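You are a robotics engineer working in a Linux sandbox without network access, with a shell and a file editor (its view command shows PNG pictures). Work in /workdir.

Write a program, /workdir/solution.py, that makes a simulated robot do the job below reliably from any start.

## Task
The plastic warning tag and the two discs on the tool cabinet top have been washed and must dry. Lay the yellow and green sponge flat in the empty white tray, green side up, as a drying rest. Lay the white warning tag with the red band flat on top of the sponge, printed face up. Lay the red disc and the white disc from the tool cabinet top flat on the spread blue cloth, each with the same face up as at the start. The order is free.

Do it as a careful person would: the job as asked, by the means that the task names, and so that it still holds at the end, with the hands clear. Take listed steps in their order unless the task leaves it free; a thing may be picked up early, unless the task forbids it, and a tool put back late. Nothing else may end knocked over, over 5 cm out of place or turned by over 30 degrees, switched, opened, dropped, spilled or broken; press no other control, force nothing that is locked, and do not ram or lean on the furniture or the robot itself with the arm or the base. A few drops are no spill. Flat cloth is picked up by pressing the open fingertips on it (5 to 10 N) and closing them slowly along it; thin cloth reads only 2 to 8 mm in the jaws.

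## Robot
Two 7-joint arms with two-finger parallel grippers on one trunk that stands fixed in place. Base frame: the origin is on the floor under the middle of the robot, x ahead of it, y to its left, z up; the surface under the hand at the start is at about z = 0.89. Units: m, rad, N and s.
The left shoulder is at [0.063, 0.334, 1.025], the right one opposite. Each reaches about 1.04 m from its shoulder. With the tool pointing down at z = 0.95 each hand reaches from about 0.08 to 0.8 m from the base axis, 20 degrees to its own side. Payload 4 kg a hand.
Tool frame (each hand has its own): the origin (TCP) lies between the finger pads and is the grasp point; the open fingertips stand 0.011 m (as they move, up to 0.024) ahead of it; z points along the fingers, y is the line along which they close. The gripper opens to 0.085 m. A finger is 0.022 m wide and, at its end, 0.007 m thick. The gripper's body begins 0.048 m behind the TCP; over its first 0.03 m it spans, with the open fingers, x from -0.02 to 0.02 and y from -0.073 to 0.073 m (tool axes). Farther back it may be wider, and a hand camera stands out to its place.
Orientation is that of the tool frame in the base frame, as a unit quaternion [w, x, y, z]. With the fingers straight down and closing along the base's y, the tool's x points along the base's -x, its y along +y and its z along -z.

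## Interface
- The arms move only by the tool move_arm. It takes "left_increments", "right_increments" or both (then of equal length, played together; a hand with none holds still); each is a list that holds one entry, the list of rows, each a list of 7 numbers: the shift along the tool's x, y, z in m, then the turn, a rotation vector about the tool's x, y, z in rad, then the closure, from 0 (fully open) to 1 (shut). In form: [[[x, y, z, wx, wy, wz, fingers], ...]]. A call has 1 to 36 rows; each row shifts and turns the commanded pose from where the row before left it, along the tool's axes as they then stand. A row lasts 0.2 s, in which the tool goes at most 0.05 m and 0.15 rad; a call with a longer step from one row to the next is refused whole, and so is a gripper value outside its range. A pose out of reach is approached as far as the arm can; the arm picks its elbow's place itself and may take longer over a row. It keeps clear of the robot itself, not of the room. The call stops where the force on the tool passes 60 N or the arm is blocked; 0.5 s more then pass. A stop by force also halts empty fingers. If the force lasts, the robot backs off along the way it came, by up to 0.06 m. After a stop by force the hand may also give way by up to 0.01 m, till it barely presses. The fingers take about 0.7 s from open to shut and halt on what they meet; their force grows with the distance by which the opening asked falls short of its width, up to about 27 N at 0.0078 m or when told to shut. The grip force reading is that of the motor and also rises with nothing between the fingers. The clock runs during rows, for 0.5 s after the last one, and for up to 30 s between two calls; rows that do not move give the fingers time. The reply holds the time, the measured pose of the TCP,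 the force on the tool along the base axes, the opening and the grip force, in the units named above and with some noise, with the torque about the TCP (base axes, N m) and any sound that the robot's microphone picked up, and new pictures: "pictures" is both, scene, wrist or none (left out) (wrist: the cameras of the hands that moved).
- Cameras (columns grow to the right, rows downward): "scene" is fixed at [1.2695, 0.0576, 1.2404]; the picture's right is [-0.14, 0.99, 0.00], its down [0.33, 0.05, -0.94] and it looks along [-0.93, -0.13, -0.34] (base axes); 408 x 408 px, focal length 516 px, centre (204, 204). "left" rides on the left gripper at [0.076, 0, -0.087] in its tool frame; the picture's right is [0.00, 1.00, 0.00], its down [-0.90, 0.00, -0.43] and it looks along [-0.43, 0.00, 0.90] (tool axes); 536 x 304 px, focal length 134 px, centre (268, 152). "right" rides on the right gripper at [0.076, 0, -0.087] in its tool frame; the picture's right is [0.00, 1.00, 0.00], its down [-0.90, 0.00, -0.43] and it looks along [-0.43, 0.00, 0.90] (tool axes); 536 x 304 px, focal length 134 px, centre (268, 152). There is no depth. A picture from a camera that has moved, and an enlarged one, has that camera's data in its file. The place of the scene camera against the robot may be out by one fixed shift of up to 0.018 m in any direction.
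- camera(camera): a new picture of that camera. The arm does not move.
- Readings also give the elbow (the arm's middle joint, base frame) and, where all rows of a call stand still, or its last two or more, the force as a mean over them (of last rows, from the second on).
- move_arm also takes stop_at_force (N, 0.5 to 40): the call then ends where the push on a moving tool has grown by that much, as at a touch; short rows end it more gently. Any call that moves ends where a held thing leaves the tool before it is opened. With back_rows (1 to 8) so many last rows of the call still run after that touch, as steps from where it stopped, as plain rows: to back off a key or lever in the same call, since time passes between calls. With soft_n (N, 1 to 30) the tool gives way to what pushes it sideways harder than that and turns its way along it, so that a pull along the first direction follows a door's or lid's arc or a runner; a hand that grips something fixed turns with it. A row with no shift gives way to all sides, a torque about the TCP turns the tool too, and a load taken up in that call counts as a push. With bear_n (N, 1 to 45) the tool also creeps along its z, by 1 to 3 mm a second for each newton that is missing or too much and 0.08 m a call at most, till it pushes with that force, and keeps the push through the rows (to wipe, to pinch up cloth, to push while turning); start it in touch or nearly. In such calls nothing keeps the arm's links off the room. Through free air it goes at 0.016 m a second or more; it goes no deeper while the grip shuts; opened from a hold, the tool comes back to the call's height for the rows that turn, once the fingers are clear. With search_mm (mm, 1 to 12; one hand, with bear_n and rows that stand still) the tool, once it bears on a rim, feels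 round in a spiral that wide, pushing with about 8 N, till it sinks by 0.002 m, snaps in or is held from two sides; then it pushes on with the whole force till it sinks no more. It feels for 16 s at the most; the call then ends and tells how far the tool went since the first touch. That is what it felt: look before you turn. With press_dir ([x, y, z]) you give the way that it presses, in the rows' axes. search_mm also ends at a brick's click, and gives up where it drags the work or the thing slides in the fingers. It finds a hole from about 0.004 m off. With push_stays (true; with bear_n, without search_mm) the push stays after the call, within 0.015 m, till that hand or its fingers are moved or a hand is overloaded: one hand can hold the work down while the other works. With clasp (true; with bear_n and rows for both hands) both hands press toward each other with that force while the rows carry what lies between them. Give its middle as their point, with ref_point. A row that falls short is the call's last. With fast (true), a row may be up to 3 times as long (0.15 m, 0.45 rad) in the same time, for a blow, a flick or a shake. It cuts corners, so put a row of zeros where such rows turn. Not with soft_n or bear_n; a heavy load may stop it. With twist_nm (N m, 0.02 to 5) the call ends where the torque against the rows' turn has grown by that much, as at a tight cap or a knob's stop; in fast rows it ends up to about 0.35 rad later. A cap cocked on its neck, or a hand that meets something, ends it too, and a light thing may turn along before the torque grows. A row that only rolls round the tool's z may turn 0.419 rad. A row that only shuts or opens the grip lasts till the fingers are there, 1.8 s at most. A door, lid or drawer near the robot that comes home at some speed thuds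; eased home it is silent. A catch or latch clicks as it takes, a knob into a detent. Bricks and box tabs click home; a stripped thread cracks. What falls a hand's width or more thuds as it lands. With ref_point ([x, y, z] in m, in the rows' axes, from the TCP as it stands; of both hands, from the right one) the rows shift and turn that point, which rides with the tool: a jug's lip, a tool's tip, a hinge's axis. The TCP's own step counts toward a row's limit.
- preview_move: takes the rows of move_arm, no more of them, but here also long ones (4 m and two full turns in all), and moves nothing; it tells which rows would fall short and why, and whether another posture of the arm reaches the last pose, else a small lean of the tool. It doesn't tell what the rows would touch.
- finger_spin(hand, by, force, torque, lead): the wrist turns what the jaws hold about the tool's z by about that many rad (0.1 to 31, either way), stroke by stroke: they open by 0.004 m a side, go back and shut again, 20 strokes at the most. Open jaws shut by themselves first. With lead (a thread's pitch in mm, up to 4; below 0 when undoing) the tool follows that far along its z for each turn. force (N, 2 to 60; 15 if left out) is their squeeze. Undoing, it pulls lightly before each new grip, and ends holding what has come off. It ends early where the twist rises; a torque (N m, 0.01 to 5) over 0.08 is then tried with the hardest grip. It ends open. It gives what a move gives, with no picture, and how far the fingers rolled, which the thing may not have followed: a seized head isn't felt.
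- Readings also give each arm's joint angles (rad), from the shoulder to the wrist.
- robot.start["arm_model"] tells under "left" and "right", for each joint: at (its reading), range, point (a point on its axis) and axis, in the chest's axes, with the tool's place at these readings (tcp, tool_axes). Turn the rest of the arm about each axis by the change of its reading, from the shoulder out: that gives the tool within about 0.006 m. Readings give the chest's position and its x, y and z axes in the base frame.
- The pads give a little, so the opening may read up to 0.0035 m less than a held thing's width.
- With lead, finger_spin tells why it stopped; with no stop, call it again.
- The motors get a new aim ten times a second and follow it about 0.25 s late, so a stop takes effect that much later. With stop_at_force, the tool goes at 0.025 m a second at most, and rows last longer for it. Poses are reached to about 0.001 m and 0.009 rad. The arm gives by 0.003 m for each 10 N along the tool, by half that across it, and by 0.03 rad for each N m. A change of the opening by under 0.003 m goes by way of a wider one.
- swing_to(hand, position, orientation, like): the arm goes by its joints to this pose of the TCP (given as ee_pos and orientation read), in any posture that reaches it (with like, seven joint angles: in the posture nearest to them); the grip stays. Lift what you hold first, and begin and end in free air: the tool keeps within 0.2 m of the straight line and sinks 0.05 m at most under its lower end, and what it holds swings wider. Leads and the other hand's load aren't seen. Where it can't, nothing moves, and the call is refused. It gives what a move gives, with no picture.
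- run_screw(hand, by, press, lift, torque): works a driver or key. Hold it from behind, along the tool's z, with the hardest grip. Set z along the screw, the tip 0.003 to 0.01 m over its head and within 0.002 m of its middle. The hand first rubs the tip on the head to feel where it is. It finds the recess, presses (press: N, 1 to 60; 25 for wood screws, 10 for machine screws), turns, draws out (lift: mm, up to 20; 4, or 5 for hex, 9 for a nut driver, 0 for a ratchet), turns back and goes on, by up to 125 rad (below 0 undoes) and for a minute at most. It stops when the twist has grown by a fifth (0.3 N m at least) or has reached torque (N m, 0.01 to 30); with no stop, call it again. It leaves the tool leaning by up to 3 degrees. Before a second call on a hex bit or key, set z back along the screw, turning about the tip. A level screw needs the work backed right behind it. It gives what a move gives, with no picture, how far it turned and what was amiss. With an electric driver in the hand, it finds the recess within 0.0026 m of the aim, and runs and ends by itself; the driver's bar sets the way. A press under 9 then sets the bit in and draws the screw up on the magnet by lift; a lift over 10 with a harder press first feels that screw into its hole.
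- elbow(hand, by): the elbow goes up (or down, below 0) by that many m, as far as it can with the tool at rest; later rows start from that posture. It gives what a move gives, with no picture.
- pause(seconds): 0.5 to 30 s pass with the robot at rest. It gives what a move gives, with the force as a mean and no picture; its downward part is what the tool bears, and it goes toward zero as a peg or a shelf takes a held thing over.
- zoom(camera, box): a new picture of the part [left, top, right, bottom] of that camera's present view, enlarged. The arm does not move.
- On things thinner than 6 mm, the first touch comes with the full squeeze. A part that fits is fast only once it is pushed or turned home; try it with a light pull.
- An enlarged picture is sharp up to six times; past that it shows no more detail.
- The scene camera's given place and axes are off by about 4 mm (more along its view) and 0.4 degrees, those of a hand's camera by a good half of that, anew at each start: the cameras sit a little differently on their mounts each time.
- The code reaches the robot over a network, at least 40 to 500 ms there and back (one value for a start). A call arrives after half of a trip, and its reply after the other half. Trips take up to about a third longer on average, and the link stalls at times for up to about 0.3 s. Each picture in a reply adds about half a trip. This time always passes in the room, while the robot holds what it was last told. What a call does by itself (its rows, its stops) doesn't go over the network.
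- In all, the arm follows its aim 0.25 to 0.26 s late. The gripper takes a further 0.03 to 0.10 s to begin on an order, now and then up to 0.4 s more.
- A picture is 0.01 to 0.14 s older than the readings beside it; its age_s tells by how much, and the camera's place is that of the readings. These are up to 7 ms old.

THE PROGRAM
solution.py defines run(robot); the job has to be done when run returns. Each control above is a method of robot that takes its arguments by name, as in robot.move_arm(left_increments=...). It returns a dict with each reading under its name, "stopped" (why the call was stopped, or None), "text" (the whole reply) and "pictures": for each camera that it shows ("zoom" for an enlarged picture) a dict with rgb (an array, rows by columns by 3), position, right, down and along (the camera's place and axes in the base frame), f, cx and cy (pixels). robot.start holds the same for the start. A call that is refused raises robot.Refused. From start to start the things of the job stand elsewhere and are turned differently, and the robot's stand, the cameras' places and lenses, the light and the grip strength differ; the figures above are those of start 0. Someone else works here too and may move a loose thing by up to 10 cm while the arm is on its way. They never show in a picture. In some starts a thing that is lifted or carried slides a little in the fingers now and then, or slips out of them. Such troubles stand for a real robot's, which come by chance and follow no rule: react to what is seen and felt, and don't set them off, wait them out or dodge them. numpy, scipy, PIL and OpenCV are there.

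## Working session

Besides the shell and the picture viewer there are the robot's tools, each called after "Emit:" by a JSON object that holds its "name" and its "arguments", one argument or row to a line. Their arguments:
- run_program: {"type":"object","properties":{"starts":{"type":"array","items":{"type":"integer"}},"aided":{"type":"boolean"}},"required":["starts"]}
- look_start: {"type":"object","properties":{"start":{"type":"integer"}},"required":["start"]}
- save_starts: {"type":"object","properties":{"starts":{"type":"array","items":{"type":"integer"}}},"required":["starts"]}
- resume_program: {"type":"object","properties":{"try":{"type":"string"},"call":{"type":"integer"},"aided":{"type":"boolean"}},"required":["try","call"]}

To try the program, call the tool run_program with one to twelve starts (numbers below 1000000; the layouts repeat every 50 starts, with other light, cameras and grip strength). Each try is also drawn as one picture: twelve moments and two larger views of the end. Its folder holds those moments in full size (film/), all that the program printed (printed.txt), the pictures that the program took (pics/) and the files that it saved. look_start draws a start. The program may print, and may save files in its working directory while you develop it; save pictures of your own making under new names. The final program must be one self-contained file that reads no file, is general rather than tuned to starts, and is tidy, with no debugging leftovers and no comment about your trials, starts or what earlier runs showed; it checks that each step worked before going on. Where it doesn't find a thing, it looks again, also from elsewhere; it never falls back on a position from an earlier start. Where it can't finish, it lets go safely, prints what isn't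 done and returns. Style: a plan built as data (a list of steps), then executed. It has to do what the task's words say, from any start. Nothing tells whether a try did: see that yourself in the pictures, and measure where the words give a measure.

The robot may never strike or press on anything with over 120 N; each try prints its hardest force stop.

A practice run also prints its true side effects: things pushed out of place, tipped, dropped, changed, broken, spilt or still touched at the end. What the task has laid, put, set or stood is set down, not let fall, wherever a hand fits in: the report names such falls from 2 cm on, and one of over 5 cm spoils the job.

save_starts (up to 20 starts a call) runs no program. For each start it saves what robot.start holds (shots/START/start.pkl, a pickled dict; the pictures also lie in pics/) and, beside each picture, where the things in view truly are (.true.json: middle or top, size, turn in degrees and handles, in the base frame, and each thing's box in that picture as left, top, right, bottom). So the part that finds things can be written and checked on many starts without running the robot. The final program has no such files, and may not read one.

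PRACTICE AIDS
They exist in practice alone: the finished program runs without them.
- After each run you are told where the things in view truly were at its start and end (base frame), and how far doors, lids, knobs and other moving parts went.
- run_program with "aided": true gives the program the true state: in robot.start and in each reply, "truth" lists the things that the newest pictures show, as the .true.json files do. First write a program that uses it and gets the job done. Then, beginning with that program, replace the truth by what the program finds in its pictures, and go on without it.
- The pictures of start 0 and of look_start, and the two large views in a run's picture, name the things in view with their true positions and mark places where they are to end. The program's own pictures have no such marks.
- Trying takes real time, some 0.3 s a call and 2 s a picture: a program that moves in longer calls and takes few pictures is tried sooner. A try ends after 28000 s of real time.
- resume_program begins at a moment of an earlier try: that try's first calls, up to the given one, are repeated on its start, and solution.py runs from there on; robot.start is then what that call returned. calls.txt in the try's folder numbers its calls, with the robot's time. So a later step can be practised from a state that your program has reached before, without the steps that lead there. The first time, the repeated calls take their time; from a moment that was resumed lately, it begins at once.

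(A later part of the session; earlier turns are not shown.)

```bash
cd /workdir && ls -la . src dev runs && cat src/a_model.py src/b_arm.py
```

```text
.:
total 72
drwxr-xr-x  8 agent agent  4096 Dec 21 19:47 .
drwxr-xr-x 22 root  root   4096 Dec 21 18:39 ..
drwxr-xr-x  2 agent agent  4096 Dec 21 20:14 dev
drwxr-xr-x  2 agent agent  4096 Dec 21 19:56 pics
drwxr-xr-x 22 agent agent  4096 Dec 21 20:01 runs
drwxr-xr-x 42 agent agent  4096 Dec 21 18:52 shots
-rw-r--r--  1 agent agent 37685 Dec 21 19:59 solution.py
drwxr-xr-x  2 agent agent  4096 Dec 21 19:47 src
drwxr-xr-x  3 agent agent  4096 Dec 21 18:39 start0

dev:
total 112
drwxr-xr-x 2 agent agent  4096 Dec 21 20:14 .
drwxr-xr-x 8 agent agent  4096 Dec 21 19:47 ..
-rw-r--r-- 1 agent agent  4079 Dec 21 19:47 aid.py
-rw-r--r-- 1 agent agent  3996 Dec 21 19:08 base.py
-rw-r--r-- 1 agent agent  1066 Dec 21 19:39 bot.py
-rwxr-xr-x 1 agent agent   434 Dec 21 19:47 build.sh
-rw-r--r-- 1 agent agent  1048 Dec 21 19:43 chk.py
-rw-r--r-- 1 agent agent  1474 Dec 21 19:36 col.py
-rw-r--r-- 1 agent agent   657 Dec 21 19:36 data.py
-rw-r--r-- 1 agent agent   959 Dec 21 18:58 kin.py
-rw-r--r-- 1 agent agent   523 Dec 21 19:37 lay.py
-rwxr-xr-x 1 agent agent   276 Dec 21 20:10 lg.sh
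-rw-r--r-- 1 agent agent   744 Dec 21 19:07 mont.py
-rw-r--r-- 1 agent agent  1735 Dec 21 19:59 offplan.py
-rw-r--r-- 1 agent agent 33594 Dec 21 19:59 prog.py
-rw-r--r-- 1 agent agent  1200 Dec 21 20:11 rim.py
-rw-r--r-- 1 agent agent   789 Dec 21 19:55 shots.py
-rw-r--r-- 1 agent agent   302 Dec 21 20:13 t1.py
-rw-r--r-- 1 agent agent  1701 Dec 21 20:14 t2.py
-rw-r--r-- 1 agent agent  1529 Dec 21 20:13 vis.py

runs:
total 88
drwxr-xr-x 22 agent agent 4096 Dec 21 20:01 .
drwxr-xr-x  8 agent agent 4096 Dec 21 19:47 ..
drwxr-xr-x  4 agent agent 4096 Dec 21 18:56 003_start0
drwxr-xr-x  4 agent agent 4096 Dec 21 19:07 004_start1
drwxr-xr-x  4 agent agent 4096 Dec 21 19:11 005_start1
drwxr-xr-x  4 agent agent 4096 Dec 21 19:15 006_start1
drwxr-xr-x  4 agent agent 4096 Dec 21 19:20 007_start1
drwxr-xr-x  4 agent agent 4096 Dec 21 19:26 008_start1
drwxr-xr-x  4 agent agent 4096 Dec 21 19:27 008_start12
drwxr-xr-x  4 agent agent 4096 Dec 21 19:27 008_start17
drwxr-xr-x  4 agent agent 4096 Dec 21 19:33 009_start0
drwxr-xr-x  4 agent agent 4096 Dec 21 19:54 010_start1
drwxr-xr-x  4 agent agent 4096 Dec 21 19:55 010_start32
drwxr-xr-x  4 agent agent 4096 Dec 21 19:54 010_start38
drwxr-xr-x  4 agent agent 4096 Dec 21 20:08 011_start0
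drwxr-xr-x  4 agent agent 4096 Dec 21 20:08 011_start10
drwxr-xr-x  4 agent agent 4096 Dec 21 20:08 011_start14
drwxr-xr-x  4 agent agent 4096 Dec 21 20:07 011_start16
drwxr-xr-x  4 agent agent 4096 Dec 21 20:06 011_start29
drwxr-xr-x  4 agent agent 4096 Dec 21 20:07 011_start32
drwxr-xr-x  4 agent agent 4096 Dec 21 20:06 011_start39
drwxr-xr-x  4 agent agent 4096 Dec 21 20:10 011_start8

src:
total 60
drwxr-xr-x 2 agent agent  4096 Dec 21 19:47 .
drwxr-xr-x 8 agent agent  4096 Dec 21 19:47 ..
-rw-r--r-- 1 agent agent  5609 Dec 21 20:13 a_model.py
-rw-r--r-- 1 agent agent 13363 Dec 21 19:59 b_arm.py
-rw-r--r-- 1 agent agent 10958 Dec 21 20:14 c_vision.py
-rw-r--r-- 1 agent agent 14614 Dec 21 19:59 d_job.py
"""Lays the washed parts out to dry: the discs on the cloth, the sponge in the tray, the tag on the sponge.

PLAN lists the steps. Each one finds its thing with the hand cameras, chooses a hand and a grip
that reach both ends of the move, looks again from close by, carries the thing low, sets it down
by touch and checks the result in a new picture. A step that did not work is begun anew.

A pose is [x, y, z, yaw, lean]. At yaw 0 the fingers close along the base's y and the hand camera
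is on the robot's side; lean tips the fingers away from the camera, about the line of closing.
"""
from dataclasses import dataclass, replace
from functools import cached_property

import cv2
import numpy as np
from scipy.sparse.csgraph import dijkstra
from scipy.spatial.transform import Rotation


# ---------------------------------------------------------------- the job

@dataclass(frozen=True)
class Grip:
    wide: float     # opening on the way down and on letting go
    tight: float    # opening asked for while holding
    held: float     # opening with the thing between the fingers
    lift: float     # height of the fingertips over the thing's underside
    leans: tuple    # leans in degrees, the best first
    shifts: tuple   # places to grip along the thing, the best first


@dataclass(frozen=True)
class Step:
    thing: str
    onto: str
    grip: Grip
    words: str


DISC_GRIP = Grip(wide=0.056, tight=0.030, held=0.040, lift=0.0, leans=(0, 7, 14, 20), shifts=(0.0,))
SPONGE_GRIP = Grip(wide=0.078, tight=0.048, held=0.050, lift=0.008, leans=(0, 9, 18, 25), shifts=(0.0, 0.012, -0.012))
# Upright pads ride over the thin tag; leaning, their corners catch its edges.
TAG_GRIP = Grip(wide=0.070, tight=0.054, held=0.060, lift=0.0, leans=(17, 20), shifts=(0.0, 0.012, -0.012))

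PLAN = [
    Step('red disc', 'cloth', DISC_GRIP, 'the red disc flat on the cloth'),
    Step('white disc', 'cloth', DISC_GRIP, 'the white disc flat on the cloth'),
    Step('sponge', 'tray', SPONGE_GRIP, 'the sponge flat in the tray, green side up'),
    Step('tag', 'sponge', TAG_GRIP, 'the tag flat on the sponge, printed face up'),
]

TOP = 0.89
SIZES = {
    'cabinet': (0.72, 0.50, 0.01),      # the rim round its top
    'tray': (0.26, 0.14, 0.03),
    'cloth': (0.26, 0.26, 0.004),
    'sponge': (0.09, 0.06, 0.032),
    'tag': (0.11, 0.06, 0.0015),
    'red disc': (0.04, 0.04, 0.005),
    'white disc': (0.04, 0.04, 0.005),
    'bottle': (0.082, 0.052, 0.225),
}
WALL, TRAY_FLOOR = 0.008, 0.003
UP = np.array([0.0, 0.0, 1.0])


class Setback(Exception):
    """A part of a step did not work; the step has to begin anew."""


def wrap(angle, period=2 * np.pi):
    return (angle + period / 2) % period - period / 2


def heading(yaw):
    """Level unit vectors along the yaw and to its left."""
    cos, sin = np.cos(yaw), np.sin(yaw)
    return np.stack([cos, sin, 0 * cos], -1), np.stack([-sin, cos, 0 * cos], -1)


def turned(offset, yaw):
    ahead, left = heading(yaw)
    return offset[..., 0, None] * ahead + offset[..., 1, None] * left + offset[..., 2, None] * UP


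@dataclass(frozen=True)
class Thing:
    name: str
    base: np.ndarray            # middle of the underside
    yaw: float = 0.0            # direction of the long side
    slope: tuple = (0.0, 0.0)   # rise along and across it

    @property
    def size(self):
        return np.array(SIZES[self.name])

    @property
    def round(self):
        return self.name.endswith('disc')

    @property
    def tilt(self):
        return np.hypot(*self.slope)

    @property
    def top(self):
        return self.base[2] + self.size[2]

    @property
    def surface(self):
        """Height at which something laid in or on it rests."""
        return self.base[2] + TRAY_FLOOR if self.name == 'tray' else self.top

    @cached_property
    def axes(self):
        return Rotation.from_euler('ZYX', [self.yaw, -self.slope[0], self.slope[1]]).as_matrix()

    def world(self, points):
        return self.base + np.asarray(points) @ self.axes.T

    def local(self, points):
        return turned(np.asarray(points) - self.base, -self.yaw)

    def footprint(self):
        """Points round the underside's edge, in the thing's own axes."""
        ring = np.array([(x, y, 0.0) for x in (-1, 0, 1) for y in (-1, 0, 1) if x or y])
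        if self.round:
            ring /= np.linalg.norm(ring, axis=1, keepdims=True)
        return ring * self.size / 2

    def margin(self, points):
        """How far within its outline the points lie (below 0 outside)."""
        return (self.size[:2] / 2 - np.abs(self.local(points)[..., :2])).min(-1)

    def gap(self, other):
        return -max(a.margin(b.world(b.footprint())).max() for a, b in ((self, other), (other, self)))

    def boxes(self):
        """The room it takes, as rows [x, y, z, yaw, three half sizes, least gap, ample gap]."""
        length, width, height = self.size / 2
        gaps = (0.001, 0.008)
        if self.name in ('tray', 'cabinet'):
            wall = WALL / 2
            parts = [(side * (length - wall), 0, height, wall, width, height) for side in (-1, 1)]
            parts += [(0, side * (width - wall), height, length, wall, height) for side in (-1, 1)]
        elif self.name == 'bottle':
            gaps = (0.008, 0.035)
            parts = [(0, 0, 0.055, length, width, 0.055), (0, 0, 0.13, 0.028, 0.02, 0.02),
                     (0.008, 0, 0.188, 0.05, 0.017, 0.038)]
        else:
            parts = [(0, 0, height, length, width, height + self.tilt * length)]
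        return [[*self.world(part[:3]), self.yaw, *part[3:], *gaps] for part in parts]


# ---------------------------------------------------------------- the arms

SHOULDER = np.array([0.06, 0.334, 0.0])
UPPER_ARM, FOREARM, WRIST_TO_TCP = 0.4208, 0.3143, 0.3095
STRETCH = 0.725             # greatest distance of the wrist from the shoulder
FULL_OPENING = 0.0853
PAD_HALF_WIDTH = 0.011
HOVER = 0.06
HIGH = TOP + 0.30           # above everything that stands on the cabinet
FAST, SLOW, GUARDED, FEELING = 0.035, 0.018, 0.004, 0.001   # metres a row

# Balls [x, y, z, radius] in the tool's axes that enclose the gripper's body, the camera and the wrist.
PALM = [(0, 0, -0.085, 0.042), (0, 0, -0.13, 0.045), (0, 0, -0.175, 0.047), (0, 0, -0.22, 0.047),
        (0, 0, -0.265, 0.047), (0, 0, -0.31, 0.055), (-0.038, 0, -0.105, 0.027),
        (0.074, -0.014, -0.094, 0.024), (0.074, 0.014, -0.094, 0.024),
        (0.058, -0.024, -0.155, 0.028), (0.058, 0.024, -0.155, 0.028)]


def tip_ahead(opening):
    """How far the fingertips stand ahead of the TCP: they swing forward as they close."""
    return np.sqrt(0.0575 ** 2 - (opening / 2 - 0.0055) ** 2) - 0.033


def tool_axes(poses):
    """Matrices whose columns are the tool's x, y and z."""
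    ahead, left = heading(poses[..., 3])
    cos, sin = np.cos(poses[..., 4, None]), np.sin(poses[..., 4, None])
    return np.stack([-cos * ahead - sin * UP, left, sin * ahead - cos * UP], -1)


def hand_balls(opening):
    tip, half = tip_ahead(opening), opening / 2
    finger = [(-0.007, half + 0.004, tip - 0.004, 0.004), (0.007, half + 0.004, tip - 0.004, 0.004),
              (0, half + 0.004, tip - 0.02, 0.011), (0, half + 0.012, tip - 0.044, 0.016),
              (0, min(0.054, half + 0.022), -0.058, 0.02)]
    return np.array([(x, side * y, z, radius) for x, y, z, radius in finger for side in (-1, 1)] + PALM)


def raised(pose, by):
    return pose + np.array([0, 0, by, 0, 0])


def fingertip_pose(point, yaw, lean, opening):
    """Poses that bring the lowest corners of the pads to either side of the point."""
    yaw, lean = np.broadcast_arrays(yaw, lean)
    poses = np.zeros((*np.broadcast_shapes(point.shape[:-1], yaw.shape), 5))
    poses[..., 3], poses[..., 4] = yaw, lean
    corner = np.clip(lean / np.radians(17), -1, 1)[..., None] * 0.007 * heading(yaw)[0]
    poses[..., :3] = (point + corner + PAD_HALF_WIDTH * np.abs(np.sin(lean))[..., None] * UP
                      - tip_ahead(opening) * tool_axes(poses)[..., 2])
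    return poses


@dataclass(frozen=True)
class Load:
    """A thing as it sits in the fingers: its place and yaw counted from the TCP and the hand's yaw."""
    thing: Thing

    @classmethod
    def between(cls, thing, pose):
        return cls(replace(thing, base=turned(thing.base - pose[:3], -pose[3]), yaw=thing.yaw - pose[3]))

    def at(self, pose):
        return replace(self.thing, base=pose[:3] + turned(self.thing.base, pose[3]), yaw=self.thing.yaw + pose[3])

    def poses(self, bases, yaws, lean):
        """Poses of the hand that bring the thing to these places and yaws."""
        yaws = yaws - self.thing.yaw
        return np.column_stack([bases - turned(self.thing.base, yaws), yaws, np.full(len(yaws), lean)])


class Arm:
    """Geometry of one arm: what it reaches and what it would touch."""

    def __init__(self, side, chest):
        self.side = side
        self.sign = 1 if side == 'left' else -1
        self.shoulder = np.asarray(chest) + SHOULDER * [1, self.sign, 1]

    def bearing(self, points):
        return np.arctan2(points[..., 1] - self.shoulder[1], points[..., 0] - self.shoulder[0])

    def unwound(self, poses):
        """The same poses, with the yaw counted so that the wrist's roll never crosses its stop."""
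        poses = np.array(poses, float)
        bearing = self.bearing(poses)
        poses[..., 3] = bearing + (poses[..., 3] - bearing) % (2 * np.pi)
        return poses

    def joints(self, poses, swivel=0.0):
        """Places of the elbow and the wrist, with the elbow up or swivelled aside by that angle."""
        wrist = poses[..., :3] - WRIST_TO_TCP * tool_axes(poses)[..., 2]
        span = np.linalg.norm(wrist - self.shoulder, axis=-1, keepdims=True)
        along = (wrist - self.shoulder) / span
        across = UP - along[..., 2:] * along
        across /= np.linalg.norm(across, axis=-1, keepdims=True)
        across = np.cos(swivel) * across + np.sin(swivel) * np.cross(along, across)
        foot = (UPPER_ARM ** 2 - FOREARM ** 2 + span ** 2) / (2 * span)
        return self.shoulder + foot * along + np.sqrt(np.maximum(UPPER_ARM ** 2 - foot ** 2, 0)) * across, wrist

    def above(self, poses, height=HOVER):
        """Poses higher up, drawn in toward the shoulder where the arm is too short."""
        poses = raised(poses, height)
        span = np.linalg.norm(self.joints(poses)[1] - self.shoulder, axis=-1, keepdims=True)
        poses[..., :3] -= 1.1 * np.maximum(span - STRETCH + 0.001, 0) * heading(self.bearing(poses))[0]
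        return poses

    def balls(self, poses, opening, load=None):
        """Centres and radii of balls that enclose the arm, the hand and the underside of its load."""
        hand = hand_balls(opening)
        centres = [poses[:, None, :3] + hand[:, :3] @ tool_axes(poses).transpose(0, 2, 1)]
        radii = [hand[:, 3]]
        for swivel in (-0.4, 0.0, 0.4):
            elbow, wrist = (joint[:, None] for joint in self.joints(poses, swivel))
            centres += [elbow + np.linspace(0, 0.5, 5)[:, None] * (self.shoulder - elbow),
                        elbow + np.linspace(0.2, 0.8, 4)[:, None] * (wrist - elbow)]
            radii.append(np.full(9, 0.05))
        if load:
            rim = load.thing.world(load.thing.footprint())
            centres.append(poses[:, None, :3] + turned(rim, poses[:, 3, None]))
            radii.append(np.zeros(len(rim)))
        return np.concatenate(centres, 1), np.concatenate(radii)

    def ease(self, poses, opening, boxes, load=None):
        """For each pose and each limit or box: below 0 it is violated, from 1 on there is ample room."""
        axes = tool_axes(poses)
        elbow, wrist = self.joints(poses)
        span = np.linalg.norm(wrist - self.shoulder, axis=1)
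        forearm = np.einsum('nij,ni->nj', axes, (elbow - wrist) / np.linalg.norm(elbow - wrist, axis=1)[:, None])
        bend = np.arccos(np.clip(-forearm[:, 2], -1, 1))
        roll = np.abs(np.arctan2(forearm[:, 1], forearm[:, 0]))
        limits = [(STRETCH - span) / 0.02, (span - 0.28) / 0.05, (1.99 - bend) / 0.1, (bend - 0.3) / 0.2,
                  (roll - 0.35) / 0.3, (np.hypot(*poses[:, :2].T) - 0.28) / 0.04]
        centres, radii = self.balls(poses, opening, load)
        for box in boxes:
            outside = np.abs(turned(centres - box[:3], -box[3])) - box[4:7]
            distance = np.linalg.norm(np.maximum(outside, 0), axis=-1) + np.minimum(outside.max(-1), 0)
            limits.append(((distance - radii).min(1) - box[7]) / (box[8] - box[7]))
        return np.column_stack(limits)

    def strain(self, poses, opening, boxes, load=None, least=0.0):
        """Cost of the poses: 0 with ample room all round, infinite where they cannot be taken."""
        ease = self.ease(poses, opening, boxes, load)
        return np.where(ease.min(1) < least, np.inf, ((1 - np.minimum(ease, 1)) ** 2).sum(1))

    def route(self, start, goal, opening, boxes, load=None, lowest=None):
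        """The shortest chain of free straight moves from start to goal, or None."""
        random = np.random.default_rng(0)
        ends = np.array([start, goal])
        lowest = ends[:, 2].min() if lowest is None else lowest
        highest = max(ends[:, 2].max(), TOP + 0.065 if load else HIGH)
        vias = [self.above(end, level - end[2]) for end in ends
                for level in np.linspace(ends[:, 2].max(), highest, 4) if level > end[2] + 0.003]
        spread = start + random.random((400, 5)) * (goal - start)
        spread[:, :2] += random.normal(0, 0.08, (400, 2))
        spread[:, 2] = random.uniform(lowest, highest, 400)
        spread[:, 3] += random.normal(0, 0.5, 400)
        spread[:, 4] *= 1 if load else random.random(400) < 0.5
        vias = self.unwound(np.vstack([*vias, spread]))
        for wanted in (0.7, 0.0):
            eases = self.ease(np.vstack([ends, vias]), opening, boxes, load)
            usable = np.flatnonzero(np.r_[True, True, eases[2:].min(1) >= wanted])[:120]
            nodes, needs = np.vstack([ends, vias])[usable], np.minimum(eases[usable], wanted) - 0.05
            lengths = distance(nodes[:, None], nodes) + 0.03
            for _ in range(600):
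                totals, before = dijkstra(lengths, indices=0, return_predecessors=True)
                if np.isinf(totals[1]):
                    break
                chain = [1]
                while chain[0] != 0:
                    chain.insert(0, before[chain[0]])
                blocked = [(a, b) for a, b in zip(chain, chain[1:]) if np.any(
                    self.ease(line(nodes[a], nodes[b], 0.006), opening, boxes, load) < np.minimum(needs[a], needs[b]))]
                if not blocked:
                    return nodes[chain[1:]]
                for a, b in blocked:
                    lengths[a, b] = lengths[b, a] = np.inf
        return None


def distance(a, b):
    """Length of the move between poses, turns counted by the way that the hand's parts go."""
    return np.linalg.norm((a - b) * [1, 1, 1, 0.1, 0.2], axis=-1)


def line(start, goal, step):
    """Poses along the straight move, without the first, at most a step apart and turning in proportion."""
    turn = np.linalg.norm(goal[3:] - start[3:]) / min(0.14, 0.02 + 4 * step)
    count = max(np.linalg.norm(goal[:3] - start[:3]) / step, turn, 1)
    return np.linspace(start, goal, int(np.ceil(count - 1e-6)) + 1)[1:]


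class Hand(Arm):
    """Drives one arm and keeps track of its commanded pose, which the robot's rows count from."""

    def __init__(self, robot, side):
        super().__init__(side, robot.start['chest position'])
        self.robot = robot
        self.reply = robot.start
        self.opening = FULL_OPENING
        self.load = None
        roll = np.pi - self.sign * self.read('joint angles')[6]
        self.pose = self.measured(near=self.bearing(self.read('ee_pos')) + roll)
        self.axes = self.measured_axes()

    def read(self, name):
        return np.asarray(self.reply[f'{self.side}_{name}'], float)

    def measured_axes(self):
        return Rotation.from_quat(np.roll(self.read('orientation'), -1)).as_matrix()

    def measured(self, near=None):
        near = self.pose[3] if near is None else near
        axes = self.measured_axes()
        yaw = near + wrap(np.arctan2(-axes[0, 1], axes[1, 1]) - near)
        return np.array([*self.read('ee_pos'), yaw, np.arctan2(axes[:, 2] @ heading(yaw)[0], -axes[2, 2])])

    def settle(self):
        """Counts on from the measured pose, so that the next move also takes out the arm's error."""
        self.pose, self.axes = self.measured(), self.measured_axes()

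    def play(self, poses, opening=None, **options):
        """Goes through the poses; tells whether a touch ended the move before the last one."""
        self.opening = self.opening if opening is None else opening
        for first in range(0, len(poses), 36):
            rows, start = [], self.pose
            for pose in poses[first:first + 36]:
                axes = tool_axes(pose)
                turn = Rotation.from_matrix(self.axes.T @ axes).as_rotvec()
                shift = self.axes.T @ (pose[:3] - self.pose[:3])
                rows.append([*shift.tolist(), *turn.tolist(), max(0.0, 1 - self.opening / FULL_OPENING)])
                self.pose, self.axes = pose, axes
            self.reply = self.robot.move_arm(**{f'{self.side}_increments': [rows]}, **options)
            stop = self.reply['stopped'] or ''
            if 'stop_at_force' in options and stop and 'now the measured' not in stop:
                way = self.pose - start
                share = (self.read('ee_pos') - start[:3]) @ way[:3] / max(way[:3] @ way[:3], 1e-12)
                self.pose = start + np.clip(share, 0, 1) * way
                self.axes = tool_axes(self.pose)
                return True
            if stop or distance(self.measured(), self.pose) > 0.015:
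                self.settle()
                raise Setback(f'the {self.side} hand ' + (stop or 'fell short of its aim'))
        return False

    def move(self, goal, step, opening=None, **options):
        return self.play(line(self.pose, goal, step), opening, **options)

    def rest(self, opening=None, **options):
        self.play([self.pose] * 3, opening, **options)

    def follow(self, chain, step, opening=None, **options):
        """Follows a route, with a standing row at each corner so that the arm does not cut it."""
        legs = [[*line(a, b, step), b] for a, b in zip([self.pose, *chain], chain)]
        self.play([pose for leg in legs for pose in leg], opening, **options)
        self.settle()

    def holds(self, grip):
        return self.read('opening') > grip.held - 0.004 and self.read('gripper_force') > 1.5

    def box(self):
        """The room that this hand takes, as the other one has to keep it free."""
        middle = self.pose[:3] - 0.16 * tool_axes(self.pose)[:, 2]
        return [*middle, self.pose[3], 0.09, 0.07, 0.18, 0.02, 0.05]
```

```bash
cd /workdir && cat src/c_vision.py
```

```text
# ---------------------------------------------------------------- seeing

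@dataclass(frozen=True)
class Patch:
    """A part of a thing's upper face that stands out from its surroundings in one colour."""
    colour: str
    size: tuple
    high: float             # height of the face
    low: float              # height down to which the sides have the same colour
    shift: float = 0.0      # of its middle, along the thing
    round: bool = False
    slack: float = 0.001    # by how much the true outline may differ

    @cached_property
    def outline(self):
        """Points along the edge, leaving out the corners, and their outward normals."""
        half = np.array([*self.size, 0]) / 2
        if self.round:
            normals = heading(np.arange(0, 2 * np.pi, np.pi / 14))[0]
            points = normals * half
        else:
            points, normals = [], []
            for normal, along in zip(*heading(np.arange(4) * np.pi / 2)):
                reach = np.abs(along) @ half
                count = max(3, round(40 * reach / half.sum()))
                points += [normal * half + gone * along for gone in np.linspace(-1, 1, count) * (reach - 0.008)]
                normals += [normal] * count
        return np.array(points) + [self.shift, 0, self.high], np.array(normals)

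    def kernel(self, yaw, cell):
        """Weights that give the patch's mean less that of a band around it, on a level grid."""
        band = 3 * cell
        count = int((np.hypot(*self.size) / 2 + self.shift + band) / cell) + 1
        local = turned(level_grid(np.arange(-count, count + 1) * cell, np.arange(-count, count + 1) * cell, 0), -yaw)
        offsets = np.abs(local[..., :2] - [self.shift, 0])
        beyond = (np.linalg.norm(offsets, axis=-1) - self.size[0] / 2 if self.round
                  else (offsets - np.array(self.size) / 2).max(-1))
        inside, around = (-2 * band < beyond) & (beyond < 0), (0 <= beyond) & (beyond < band)
        return np.float32(inside / inside.sum() - around / around.sum())


LOOKS = {
    'cabinet': [Patch('dark', (0.704, 0.484), 0.01, 0.01, slack=0.003)],
    'tray': [Patch('light', (0.26, 0.14), 0.03, 0.0, slack=0.003)],
    'cloth': [Patch('blue', (0.26, 0.26), 0.003, 0.003, slack=0.008)],
    'sponge': [Patch('green', (0.09, 0.06), 0.032, 0.024, slack=0.002)],
    'tag': [Patch('red', (0.022, 0.06), 0.0015, 0.0015, shift=0.011),
            Patch('light', (0.11, 0.06), 0.0015, 0.0015),
            Patch('dark', (0.018, 0.018), 0.0015, 0.0015, shift=0.038, round=True)],
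    'red disc': [Patch('red', (0.04, 0.04), 0.005, 0.0, round=True)],
    'white disc': [Patch('light', (0.04, 0.04), 0.005, 0.0, round=True)],
}


def level_grid(xs, ys, z):
    return np.stack(np.broadcast_arrays(xs[:, None], ys, z), -1)


def finger_hulls(opening):
    """Corner points, in the tool's axes, of the parts of the gripper that its own camera sees."""
    tip, half = tip_ahead(opening), opening / 2
    pad = [(0.012, half - 0.001, tip + 0.001), (0.012, half + 0.009, tip + 0.001),
           (0.012, half - 0.001, tip - 0.04), (0.012, half + 0.014, tip - 0.04)]
    links = [(0.015, half - 0.001, tip - 0.04), (0.015, half + 0.03, tip - 0.043),
             (0.02, 0.005, -0.062), (0.02, 0.075, -0.07)]
    palm = [(0.03, 0.0, -0.09), (0.03, 0.05, -0.09), (0.016, 0.0, -0.046), (0.016, 0.03, -0.046)]
    return [np.array([(front * x, side * y, z) for x, y, z in part for front in (-1, 1)])
            for part in (pad, links, palm) for side in (-1, 1)]


class View:
    """A hand camera's picture as colour maps, in which a thing of that colour reads about 1."""

    def __init__(self, picture, pose, opening):
        self.position = np.asarray(picture['position'], float)
        self.axes = np.array([picture['right'], picture['down'], picture['along']], float)
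        self.focal, self.centre = picture['f'], np.array([picture['cx'], picture['cy']]) - 0.5
        rgb = cv2.GaussianBlur(np.float32(picture['rgb']) / 255, (0, 0), 0.7)
        self.free = np.ones(rgb.shape[:2], np.float32)
        for hull in finger_hulls(opening):
            self.hide(pose[:3] + hull @ tool_axes(pose).T)
        shown = rgb[self.free > 0]
        grey = shown[(np.ptp(shown, axis=1) < 0.3 * shown.max(1)) & (shown.max(1) < 0.95)].mean(0)
        red, green, blue = np.moveaxis(rgb * grey.mean() / grey, -1, 0)
        darkest, white = np.percentile(shown.min(1), [10, 99.5])
        light = (np.minimum(red, np.minimum(green, blue)) - darkest) / (white - darkest)
        self.maps = {
            'light': light / 0.7,
            'dark': 1 - light / 0.35,
            'red': (red - green - np.abs(green - blue)) / (0.35 * white),
            'green': (green - np.maximum(red, blue)) / (0.12 * white),
            'blue': (blue - np.maximum(red, green)) / (0.25 * white),
            'orange': np.minimum(red - green, green - blue) / (0.2 * white),
        }

    def pixels(self, points):
        seen = (points - self.position) @ self.axes.T
        return self.centre + self.focal * seen[..., :2] / np.maximum(seen[..., 2:], 1e-3)

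    def hide(self, points):
        cv2.fillConvexPoly(self.free, cv2.convexHull(np.int32(np.round(self.pixels(points)))), 0)

    def read(self, colour, pixels):
        """Values of a colour map at these pixels, and whether each of them is in plain view."""
        spots = np.float32(np.clip(pixels, -9, 9999)).reshape(len(pixels), -1, 2)
        values, free = (cv2.remap(np.float32(image), spots, None, cv2.INTER_LINEAR).reshape(pixels.shape[:-1])
                        for image in (self.maps[colour], self.free))
        return values, free > 0.99

    def steep(self, points):
        """Whether the points are seen from high enough above to be measured."""
        rays = self.position - points
        return rays[..., 2] > 0.4 * np.linalg.norm(rays, axis=-1)


def edges(view, thing, patch, reach):
    """Looks for the patch's edge across its outline, as far as reach.

    Returns the outline's points in view, their normals in the picture, how many pixels farther
    out the edge lies, the contrast there, and the pixels by which an edge may be off.
    """
    points, normals = patch.outline
    facing = np.sum((view.position - thing.world(points)) * (normals @ thing.axes.T), axis=1) > 0
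    points = points - np.outer(facing, (patch.high - patch.low) * UP)
    pixels = view.pixels(thing.world(points))
    outward, tangent = (view.pixels(thing.world(points + 1e-3 * way)) - pixels
                        for way in (normals, np.cross(UP, normals)))
    tangent /= np.linalg.norm(tangent, axis=1, keepdims=True) + 1e-9
    outward -= np.sum(outward * tangent, axis=1, keepdims=True) * tangent
    scale = np.linalg.norm(outward, axis=1) + 1e-9
    outward /= scale[:, None]
    scale *= 1e3
    spread = np.linspace(-1, 1, 21)
    steps = np.maximum(2.5, (reach + patch.slack) * scale)[:, None] * spread
    (inner, inner_free), (outer, outer_free) = (
        view.read(patch.colour, pixels[:, None] + (steps + side)[..., None] * outward[:, None]) for side in (-1.5, 1.5))
    free = inner_free & outer_free
    drop = np.where(free, inner - outer, 0)
    best = np.argmax(drop * np.exp(-spread ** 2), axis=1)[:, None]
    contrast, peak = np.take_along_axis(drop, best, 1), np.take_along_axis(steps, best, 1)
    weights = np.maximum(drop - 0.6 * contrast, 0) * (np.abs(steps - peak) < 2.5) + 1e-9 * (steps == peak)
    offsets = np.sum(weights * steps, axis=1) / weights.sum(1)
    shown = free[:, 7:14].all(1) & view.steep(thing.world(points))
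    return points[shown], outward[shown], offsets[shown], contrast[shown, 0], 1 + patch.slack * scale[shown]


EDGE_CONTRAST = 0.2


def fit(views, thing, freedom):
    """Moves the thing until its outlines lie on the pictures' edges; freedom limits x, y, z, yaw and the slopes."""
    def posed(values):
        return Thing(thing.name, values[:3], values[3], tuple(values[4:]))

    start = np.array([*thing.base, thing.yaw, *thing.slope])
    values, stiffness = start.copy(), np.diag(1 / np.array(freedom))
    for reach in (0.014, 0.01, 0.007, 0.005, 0.003, 0.003):
        now, nudged = posed(values), [posed(values + nudge) for nudge in 1e-4 * np.eye(6)]
        rows, wanted = [stiffness], [stiffness @ (start - values)]
        for view in views:
            for patch in LOOKS[thing.name]:
                points, normals, offsets, contrasts, slack = edges(view, now, patch, reach)
                moves = np.array([view.pixels(other.world(points)) for other in nudged]) - view.pixels(now.world(points))
                weights = np.clip(contrasts / EDGE_CONTRAST - 0.5, 0, 1) / np.hypot(slack, offsets * 0.003 / reach)
                rows.append(np.sum(moves * normals, axis=2).T * 1e4 * weights[:, None])
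                wanted.append(offsets * weights)
        values += np.linalg.lstsq(np.vstack(rows), np.concatenate(wanted), rcond=None)[0]
    return posed(values)


def support(views, thing):
    """The share of the thing's outline that is in view, and the share of that which lies on an edge."""
    shown, shares = [], []
    for patch in LOOKS[thing.name]:
        found = [edges(view, thing, patch, 0.003) for view in views]
        hits = np.concatenate([(np.abs(offsets) < slack) & (contrasts > EDGE_CONTRAST)
                               for _, _, offsets, contrasts, slack in found])
        shown.append(len(hits) / len(patch.outline[0]))
        shares.append(hits.mean() if len(hits) else 0.0)
    return shown[0], (shares[0] + np.mean(shares)) / 2


def sightings(views, name, level, count=3):
    """Rough places where the pictures, laid on a level plane, look most like the thing."""
    cell = max(0.003, SIZES[name][0] / 60)
    grid = level_grid(np.arange(0.15, 1.05, cell), np.arange(-0.65, 0.65, cell), level + LOOKS[name][0].high)
    plans = {}
    for colour in {patch.colour for patch in LOOKS[name]}:
        total, weight = 0, 1e-6
        for view in views:
            values, free = view.read(colour, view.pixels(grid))
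            sharpness = (free & view.steep(grid)) / np.sum((grid - view.position) ** 2, axis=-1)
            total, weight = total + np.clip(values, 0, 1) * sharpness, weight + sharpness
        plans[colour] = np.float32(total / weight)
    period = {'tag': 2 * np.pi, 'cloth': np.pi / 2}.get(name, np.pi)
    yaws = [0.0] if name.endswith('disc') else np.arange(0, period, np.pi / (36 if name == 'cabinet' else 18))
    scores = np.array([sum(cv2.filter2D(plans[patch.colour], -1, patch.kernel(yaw, cell)) for patch in LOOKS[name])
                       for yaw in yaws])
    best = scores.max(0)
    for _ in range(count):
        spot = np.unravel_index(best.argmax(), best.shape)
        if best[spot] < 0.15:
            return
        yield Thing(name, np.array([*grid[spot][:2], level]), yaws[scores[:, spot[0], spot[1]].argmax()])
        best[np.linalg.norm(grid - grid[spot], axis=-1) < 0.3 * SIZES[name][0]] = 0
```

```bash
cd /workdir && cat src/d_job.py
```

```text
# ---------------------------------------------------------------- doing the steps

@dataclass(frozen=True)
class Grasp:
    hand: Hand
    turn: float     # the hand's yaw, counted from the thing's
    lean: float
    shift: float

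    def pose(self, thing, grip, opening):
        point = thing.world([self.shift, 0, 0]) + grip.lift * UP
        return self.hand.unwound(fingertip_pose(point, thing.yaw + self.turn, self.lean, opening))


class Job:
    def __init__(self, robot):
        self.robot = robot
        self.hands = [Hand(robot, side) for side in ('left', 'right')]
        self.things = {}

    # -- looking

    def look(self, *hands):
        """Updates the things from new pictures of these hands' cameras; returns the names of those seen."""
        replies = [self.robot.camera(camera=hand.side) for hand in hands]
        return self.study([View(reply['pictures'][hand.side], self.hands) for hand, reply in zip(hands, replies)])

    def study(self, views):
        seen = find_things(views, self.things, [hand.load.at(hand.measured()) for hand in self.hands if hand.load])
        self.things.update(seen)
        return set(seen)

    def survey(self, needed):
        """Looks over the cabinet top from above, from one place after another until all is found."""
        for name in needed:
            self.things.pop(name, None)
        for x, y, yaw, lean in OUTLOOKS:
            for hand in self.hands:
                self.travel(hand, hand.unwound([x, hand.sign * y, HIGH, hand.sign * yaw, lean]), FULL_OPENING)
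            self.look(*self.hands)
            if all(name in self.things for name in needed):
                return
        raise Setback('not found: ' + ', '.join(name for name in needed if name not in self.things))

    # -- choosing

    def boxes(self, *ignored):
        return [box for name, thing in self.things.items() if name not in ('cloth', *ignored) for box in thing.boxes()]

    def spots(self, step):
        """Where the thing may be laid: places, yaws and a cost for each."""
        target = self.things[step.onto]
        offsets = {'cloth': [(x, y) for x in np.linspace(-0.08, 0.08, 5) for y in np.linspace(-0.08, 0.08, 5)],
                   'tray': [(x, y) for x in np.linspace(-0.06, 0.06, 5) for y in (-0.008, 0, 0.008)],
                   'sponge': [(0, 0)]}[step.onto]
        turns = np.arange(0, 2 * np.pi, np.pi / (6 if step.onto == 'cloth' else 12))
        spots = np.array([(x, y, turn) for x, y in offsets for turn in turns])
        bases = target.base + turned(spots * [1, 1, 0], target.yaw)
        bases[:, 2] = target.surface
        costs = 4 * np.hypot(spots[:, 0], spots[:, 1] * target.size[0] / target.size[1])
        if step.onto == 'cloth':
            for name, other in self.things.items():
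                if name not in (step.thing, 'cloth'):
                    costs[other.margin(bases) > -0.04] = np.inf
        else:
            costs += 0.5 * np.abs(np.sin(spots[:, 2])) + np.abs(np.sin(2 * spots[:, 2]))
        free = np.isfinite(costs)
        return bases[free], target.yaw + spots[free, 2], costs[free]

    def best_spot(self, step, hand, load, start):
        """Cost and pose of the best way to set the load down, coming from the start pose."""
        bases, yaws, costs = self.spots(step)
        poses = hand.unwound(load.poses(bases, yaws, start[4]))
        boxes = self.boxes(step.thing, 'sponge' if step.onto == 'sponge' else None)
        least = -0.25 if hand.load else 0.0
        costs = (costs + 0.5 * distance(poses, start) + hand.strain(poses, step.grip.wide, boxes, load, least)
                 + 0.5 * hand.strain(hand.above(poses), step.grip.wide, boxes, None, least))
        return (costs.min(), poses[costs.argmin()]) if len(costs) else (np.inf, None)

    def best_grasp(self, step, thing):
        """The grasp with most room to spare at both ends of the move, or None."""
        grip, boxes = step.grip, self.boxes(step.thing)
        turns = np.arange(0, 2 * np.pi, np.pi / 12 if thing.round else np.pi)
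        best, least = None, np.inf
        for hand in self.hands:
            for lean in sorted({sign * lean for lean in grip.leans for sign in (-1, 1)}, key=abs):
                grasps = [Grasp(hand, turn, np.radians(lean), shift) for turn in turns for shift in grip.shifts]
                poses = np.array([grasp.pose(thing, grip, grip.wide) for grasp in grasps])
                costs = (hand.strain(poses, grip.wide, boxes) + 0.5 * hand.strain(hand.above(poses), grip.wide, boxes)
                         + 0.3 * distance(poses, hand.pose) + 25 * np.abs([grasp.shift for grasp in grasps])
                         + 0.25 * grip.leans.index(abs(lean)))
                for index in np.argsort(costs)[:2]:
                    if costs[index] < least:
                        pose = grasps[index].pose(thing, grip, grip.held)
                        cost = costs[index] + self.best_spot(step, hand, Load.between(thing, pose), pose)[0]
                        if cost < least:
                            best, least = grasps[index], cost
        return best

    # -- moving

    def travel(self, hand, goal, opening=None):
        if distance(hand.pose, goal) < 0.004:
            return
        other = self.hands[hand is self.hands[0]]
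        boxes = self.boxes(hand.load and hand.load.thing.name) + [other.box()]
        chain = hand.route(hand.pose, goal, max(hand.opening, opening or 0), boxes, hand.load)
        if chain is None:
            raise Setback(f'no free way for the {hand.side} hand')
        hand.follow(chain, SLOW if hand.load else FAST, opening)

    def park(self, hand):
        self.travel(hand, hand.unwound([0.33, hand.sign * 0.38, HIGH, hand.sign * np.pi / 2, 0]))

    def approach(self, step):
        """Brings the open fingers just over the thing, following it if it has been moved; returns the grasp."""
        grip = step.grip
        for _ in range(6):
            thing = self.things[step.thing]
            grasp = self.best_grasp(step, thing)
            if grasp is None:
                self.draw_nearer(step)
                continue
            hand = grasp.hand
            self.park(self.hands[hand is self.hands[0]])
            self.travel(hand, hand.above(grasp.pose(thing, grip, grip.wide)), grip.wide)
            if not self.stays(hand, thing, 0.015):
                continue
            thing = self.things[step.thing]
            low = hand.above(grasp.pose(thing, grip, grip.wide), thing.size[2] - grip.lift + 0.008)
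            if not hand.move(low, GUARDED, stop_at_force=5) and self.stays(hand, thing, 0.005):
                return grasp
            hand.move(hand.above(hand.pose, 0.04), SLOW)
        raise Setback(f'no good grasp on the {step.thing}')

    def stays(self, hand, thing, tolerance):
        """Looks at the thing again and tells whether it still lies where it did."""
        if thing.name not in self.look(hand):
            raise Setback(f'the {thing.name} is not where it was')
        now, rim = self.things[thing.name], thing.footprint()
        return np.linalg.norm(now.world(rim) - thing.world(rim), axis=1).max() < tolerance

    def pick(self, step, grasp):
        hand, grip, thing = grasp.hand, step.grip, self.things[step.thing]
        goal = grasp.pose(thing, grip, grip.wide)
        hand.settle()
        hand.move(np.r_[goal[:2], hand.pose[2], goal[3:]], GUARDED)
        if grip.lift:
            if hand.move(raised(goal, tip_ahead(grip.held) - tip_ahead(grip.wide)), GUARDED, stop_at_force=3):
                raise Setback(f'the fingers met something beside the {thing.name}')
            hand.rest(grip.tight)
        else:
            self.touch(hand, goal, 2)
            hand.move(raised(hand.pose, -0.0015), FEELING)
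            back = grasp.pose(thing, grip, grip.held) - goal
            hand.play(np.linspace(hand.pose, hand.pose + back, 4)[1:], grip.tight)
            hand.rest()
        if not hand.holds(grip):
            raise Setback(f'the fingers closed without the {thing.name}')
        hand.load = Load.between(thing, hand.measured())
        hand.move(hand.above(hand.pose, 0.014), GUARDED)
        if not hand.holds(grip):
            raise Setback(f'the {thing.name} was not lifted')

    def touch(self, hand, expected, force):
        """Goes down until the hand is borne at about the expected height."""
        for _ in range(3):
            if not hand.move(np.r_[hand.pose[:2], expected[2] - 0.008, hand.pose[3:]], FEELING, stop_at_force=force):
                raise Setback('nothing was felt where a surface should be')
            if hand.measured()[2] < expected[2] + 0.004:
                return
        raise Setback('the hand met something too early')

    def carry(self, step, hand):
        """Brings the load over its place, following that if it has been moved; returns the pose to set it down."""
        for _ in range(4):
            goal = self.best_spot(step, hand, hand.load, hand.pose)
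            if np.isinf(goal[0]):
                raise Setback(f'no place within reach on the {step.onto}')
            target = self.things[step.onto]
            over = hand.above(goal[1], target.top - target.surface + 0.010)
            if distance(over, hand.pose) < 0.004:
                return goal[1]
            self.travel(hand, over)
            if not hand.holds(step.grip):
                raise Setback(f'the {step.thing} slipped out')
            if step.thing in self.look(hand):
                hand.load = Load.between(self.things[step.thing], hand.measured())
        raise Setback(f'the {step.onto} did not stay in place')

    def put(self, step, hand, goal):
        hand.move(raised(goal, 0.008), GUARDED, stop_at_force=4)
        self.touch(hand, goal, 1.5)
        self.things[step.thing] = hand.load.at(hand.measured())
        hand.load = None
        hand.rest(step.grip.wide)
        hand.move(hand.above(hand.pose), SLOW)
        if step.thing not in self.look(hand) or not self.done(step):
            raise Setback(f'the {step.thing} does not lie as it should')

    def draw_nearer(self, step):
        """Slides a thing that no grasp reaches to a place where one does."""
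        thing = self.things[step.thing]
        others = [other for other in self.things.values() if other is not thing]
        needs = [min(0.006, thing.gap(other)) - 0.001 for other in others]
        hand = min(self.hands, key=lambda hand: np.linalg.norm(thing.base - hand.shoulder))
        for length in (0.03, 0.06, 0.10):
            for swing in (0, 0.5, -0.5, 1.0, -1.0, 1.6, -1.6):
                way = -heading(hand.bearing(thing.base) + swing)[0]
                track = [replace(thing, base=thing.base + gone * way) for gone in np.linspace(0, length + 0.015, 9)]
                free = all(moved.gap(other) > need for moved in track for other, need in zip(others, needs))
                if free and self.best_grasp(step, replace(thing, base=thing.base + length * way)):
                    return self.slide(thing, (length + 0.015) * way)
        raise Setback(f'the {thing.name} is out of reach')

    def slide(self, thing, shift):
        """Presses two fingertips on the thing's top and drags it along."""
        opening = 0.008 if thing.round else 0.026
        yaws, leans = (grid.ravel() for grid in np.meshgrid(np.arange(0, 2 * np.pi, np.pi / 12),
                                                            np.radians([0, 12, -12, 20, -20, 28, -28])))
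        point = thing.world([0, 0, thing.size[2]]) + 0.1 * thing.size[1] * shift / np.linalg.norm(shift)
        shift, boxes, options = np.r_[shift, 0, 0], self.boxes(thing.name), []
        for hand in self.hands:
            poses = hand.unwound(fingertip_pose(point, yaws, leans, opening))
            costs = np.abs(leans) + 0.3 * distance(poses, hand.pose) + sum(
                hand.strain(stage, opening, boxes) for stage in (poses, poses + shift, hand.above(poses)))
            options.append((costs.min(), hand, poses[costs.argmin()]))
        cost, hand, pose = min(options, key=lambda option: option[0])
        if np.isinf(cost):
            raise Setback(f'the {thing.name} is out of reach')
        self.park(self.hands[hand is self.hands[0]])
        self.travel(hand, hand.above(pose), opening)
        if self.stays(hand, thing, 0.008) and not hand.move(raised(pose, 0.008), GUARDED, stop_at_force=4):
            self.touch(hand, pose, 2)
            hand.move(raised(hand.pose, -0.002), FEELING)
            hand.move(hand.pose + shift, GUARDED, stop_at_force=12)
            hand.move(hand.above(hand.pose), SLOW)
            self.stays(hand, thing, np.inf)

    def done(self, step):
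        thing, target = self.things.get(step.thing), self.things.get(step.onto)
        if not thing or not target or thing.tilt > 0.12 or abs(thing.base[2] - target.surface) > 0.01:
            return False
        if step.onto == 'sponge':
            return target.margin(thing.base) > 0.015
        return target.margin(thing.world(thing.footprint())).min() > (0.01 if step.onto == 'cloth' else 0.004)

    def recover(self):
        """Sets down whatever is still held and lifts the hands off."""
        for hand in self.hands:
            if hand.load and hand.read('gripper_force') > 1.5:
                hand.move(raised(hand.pose, -0.08), FEELING, stop_at_force=2)
            hand.load = None
            if hand.pose[2] < TOP + HOVER + 0.03:
                hand.rest(min(hand.opening + 0.02, FULL_OPENING))
                hand.move(hand.above(hand.pose, TOP + HOVER + 0.04 - hand.pose[2]), SLOW)

    def do(self, step):
        for _ in range(4):
            try:
                if not self.done(step):
                    grasp = self.approach(step)
                    self.pick(step, grasp)
                    self.put(step, grasp.hand, self.carry(step, grasp.hand))
                return
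            except Setback as setback:
                print(f'{step.thing}: {setback}')
                self.recover()
                self.survey([step.thing, step.onto])

    def execute(self, plan):
        for hand in self.hands:
            hand.move(np.r_[hand.pose[:2], HIGH, hand.pose[3:]], SLOW)
        self.survey(list(SIZES))
        for step in plan:
            if all(self.done(earlier) for earlier in plan if earlier.thing == step.onto):
                self.do(step)
        self.survey([step.thing for step in plan])
        for step in plan:
            print('done:' if self.done(step) else 'NOT done:', step.words)


OUTLOOKS = [(0.50, 0.20, np.pi / 2, 0.0)]


def run(robot):
    Job(robot).execute(PLAN)
```

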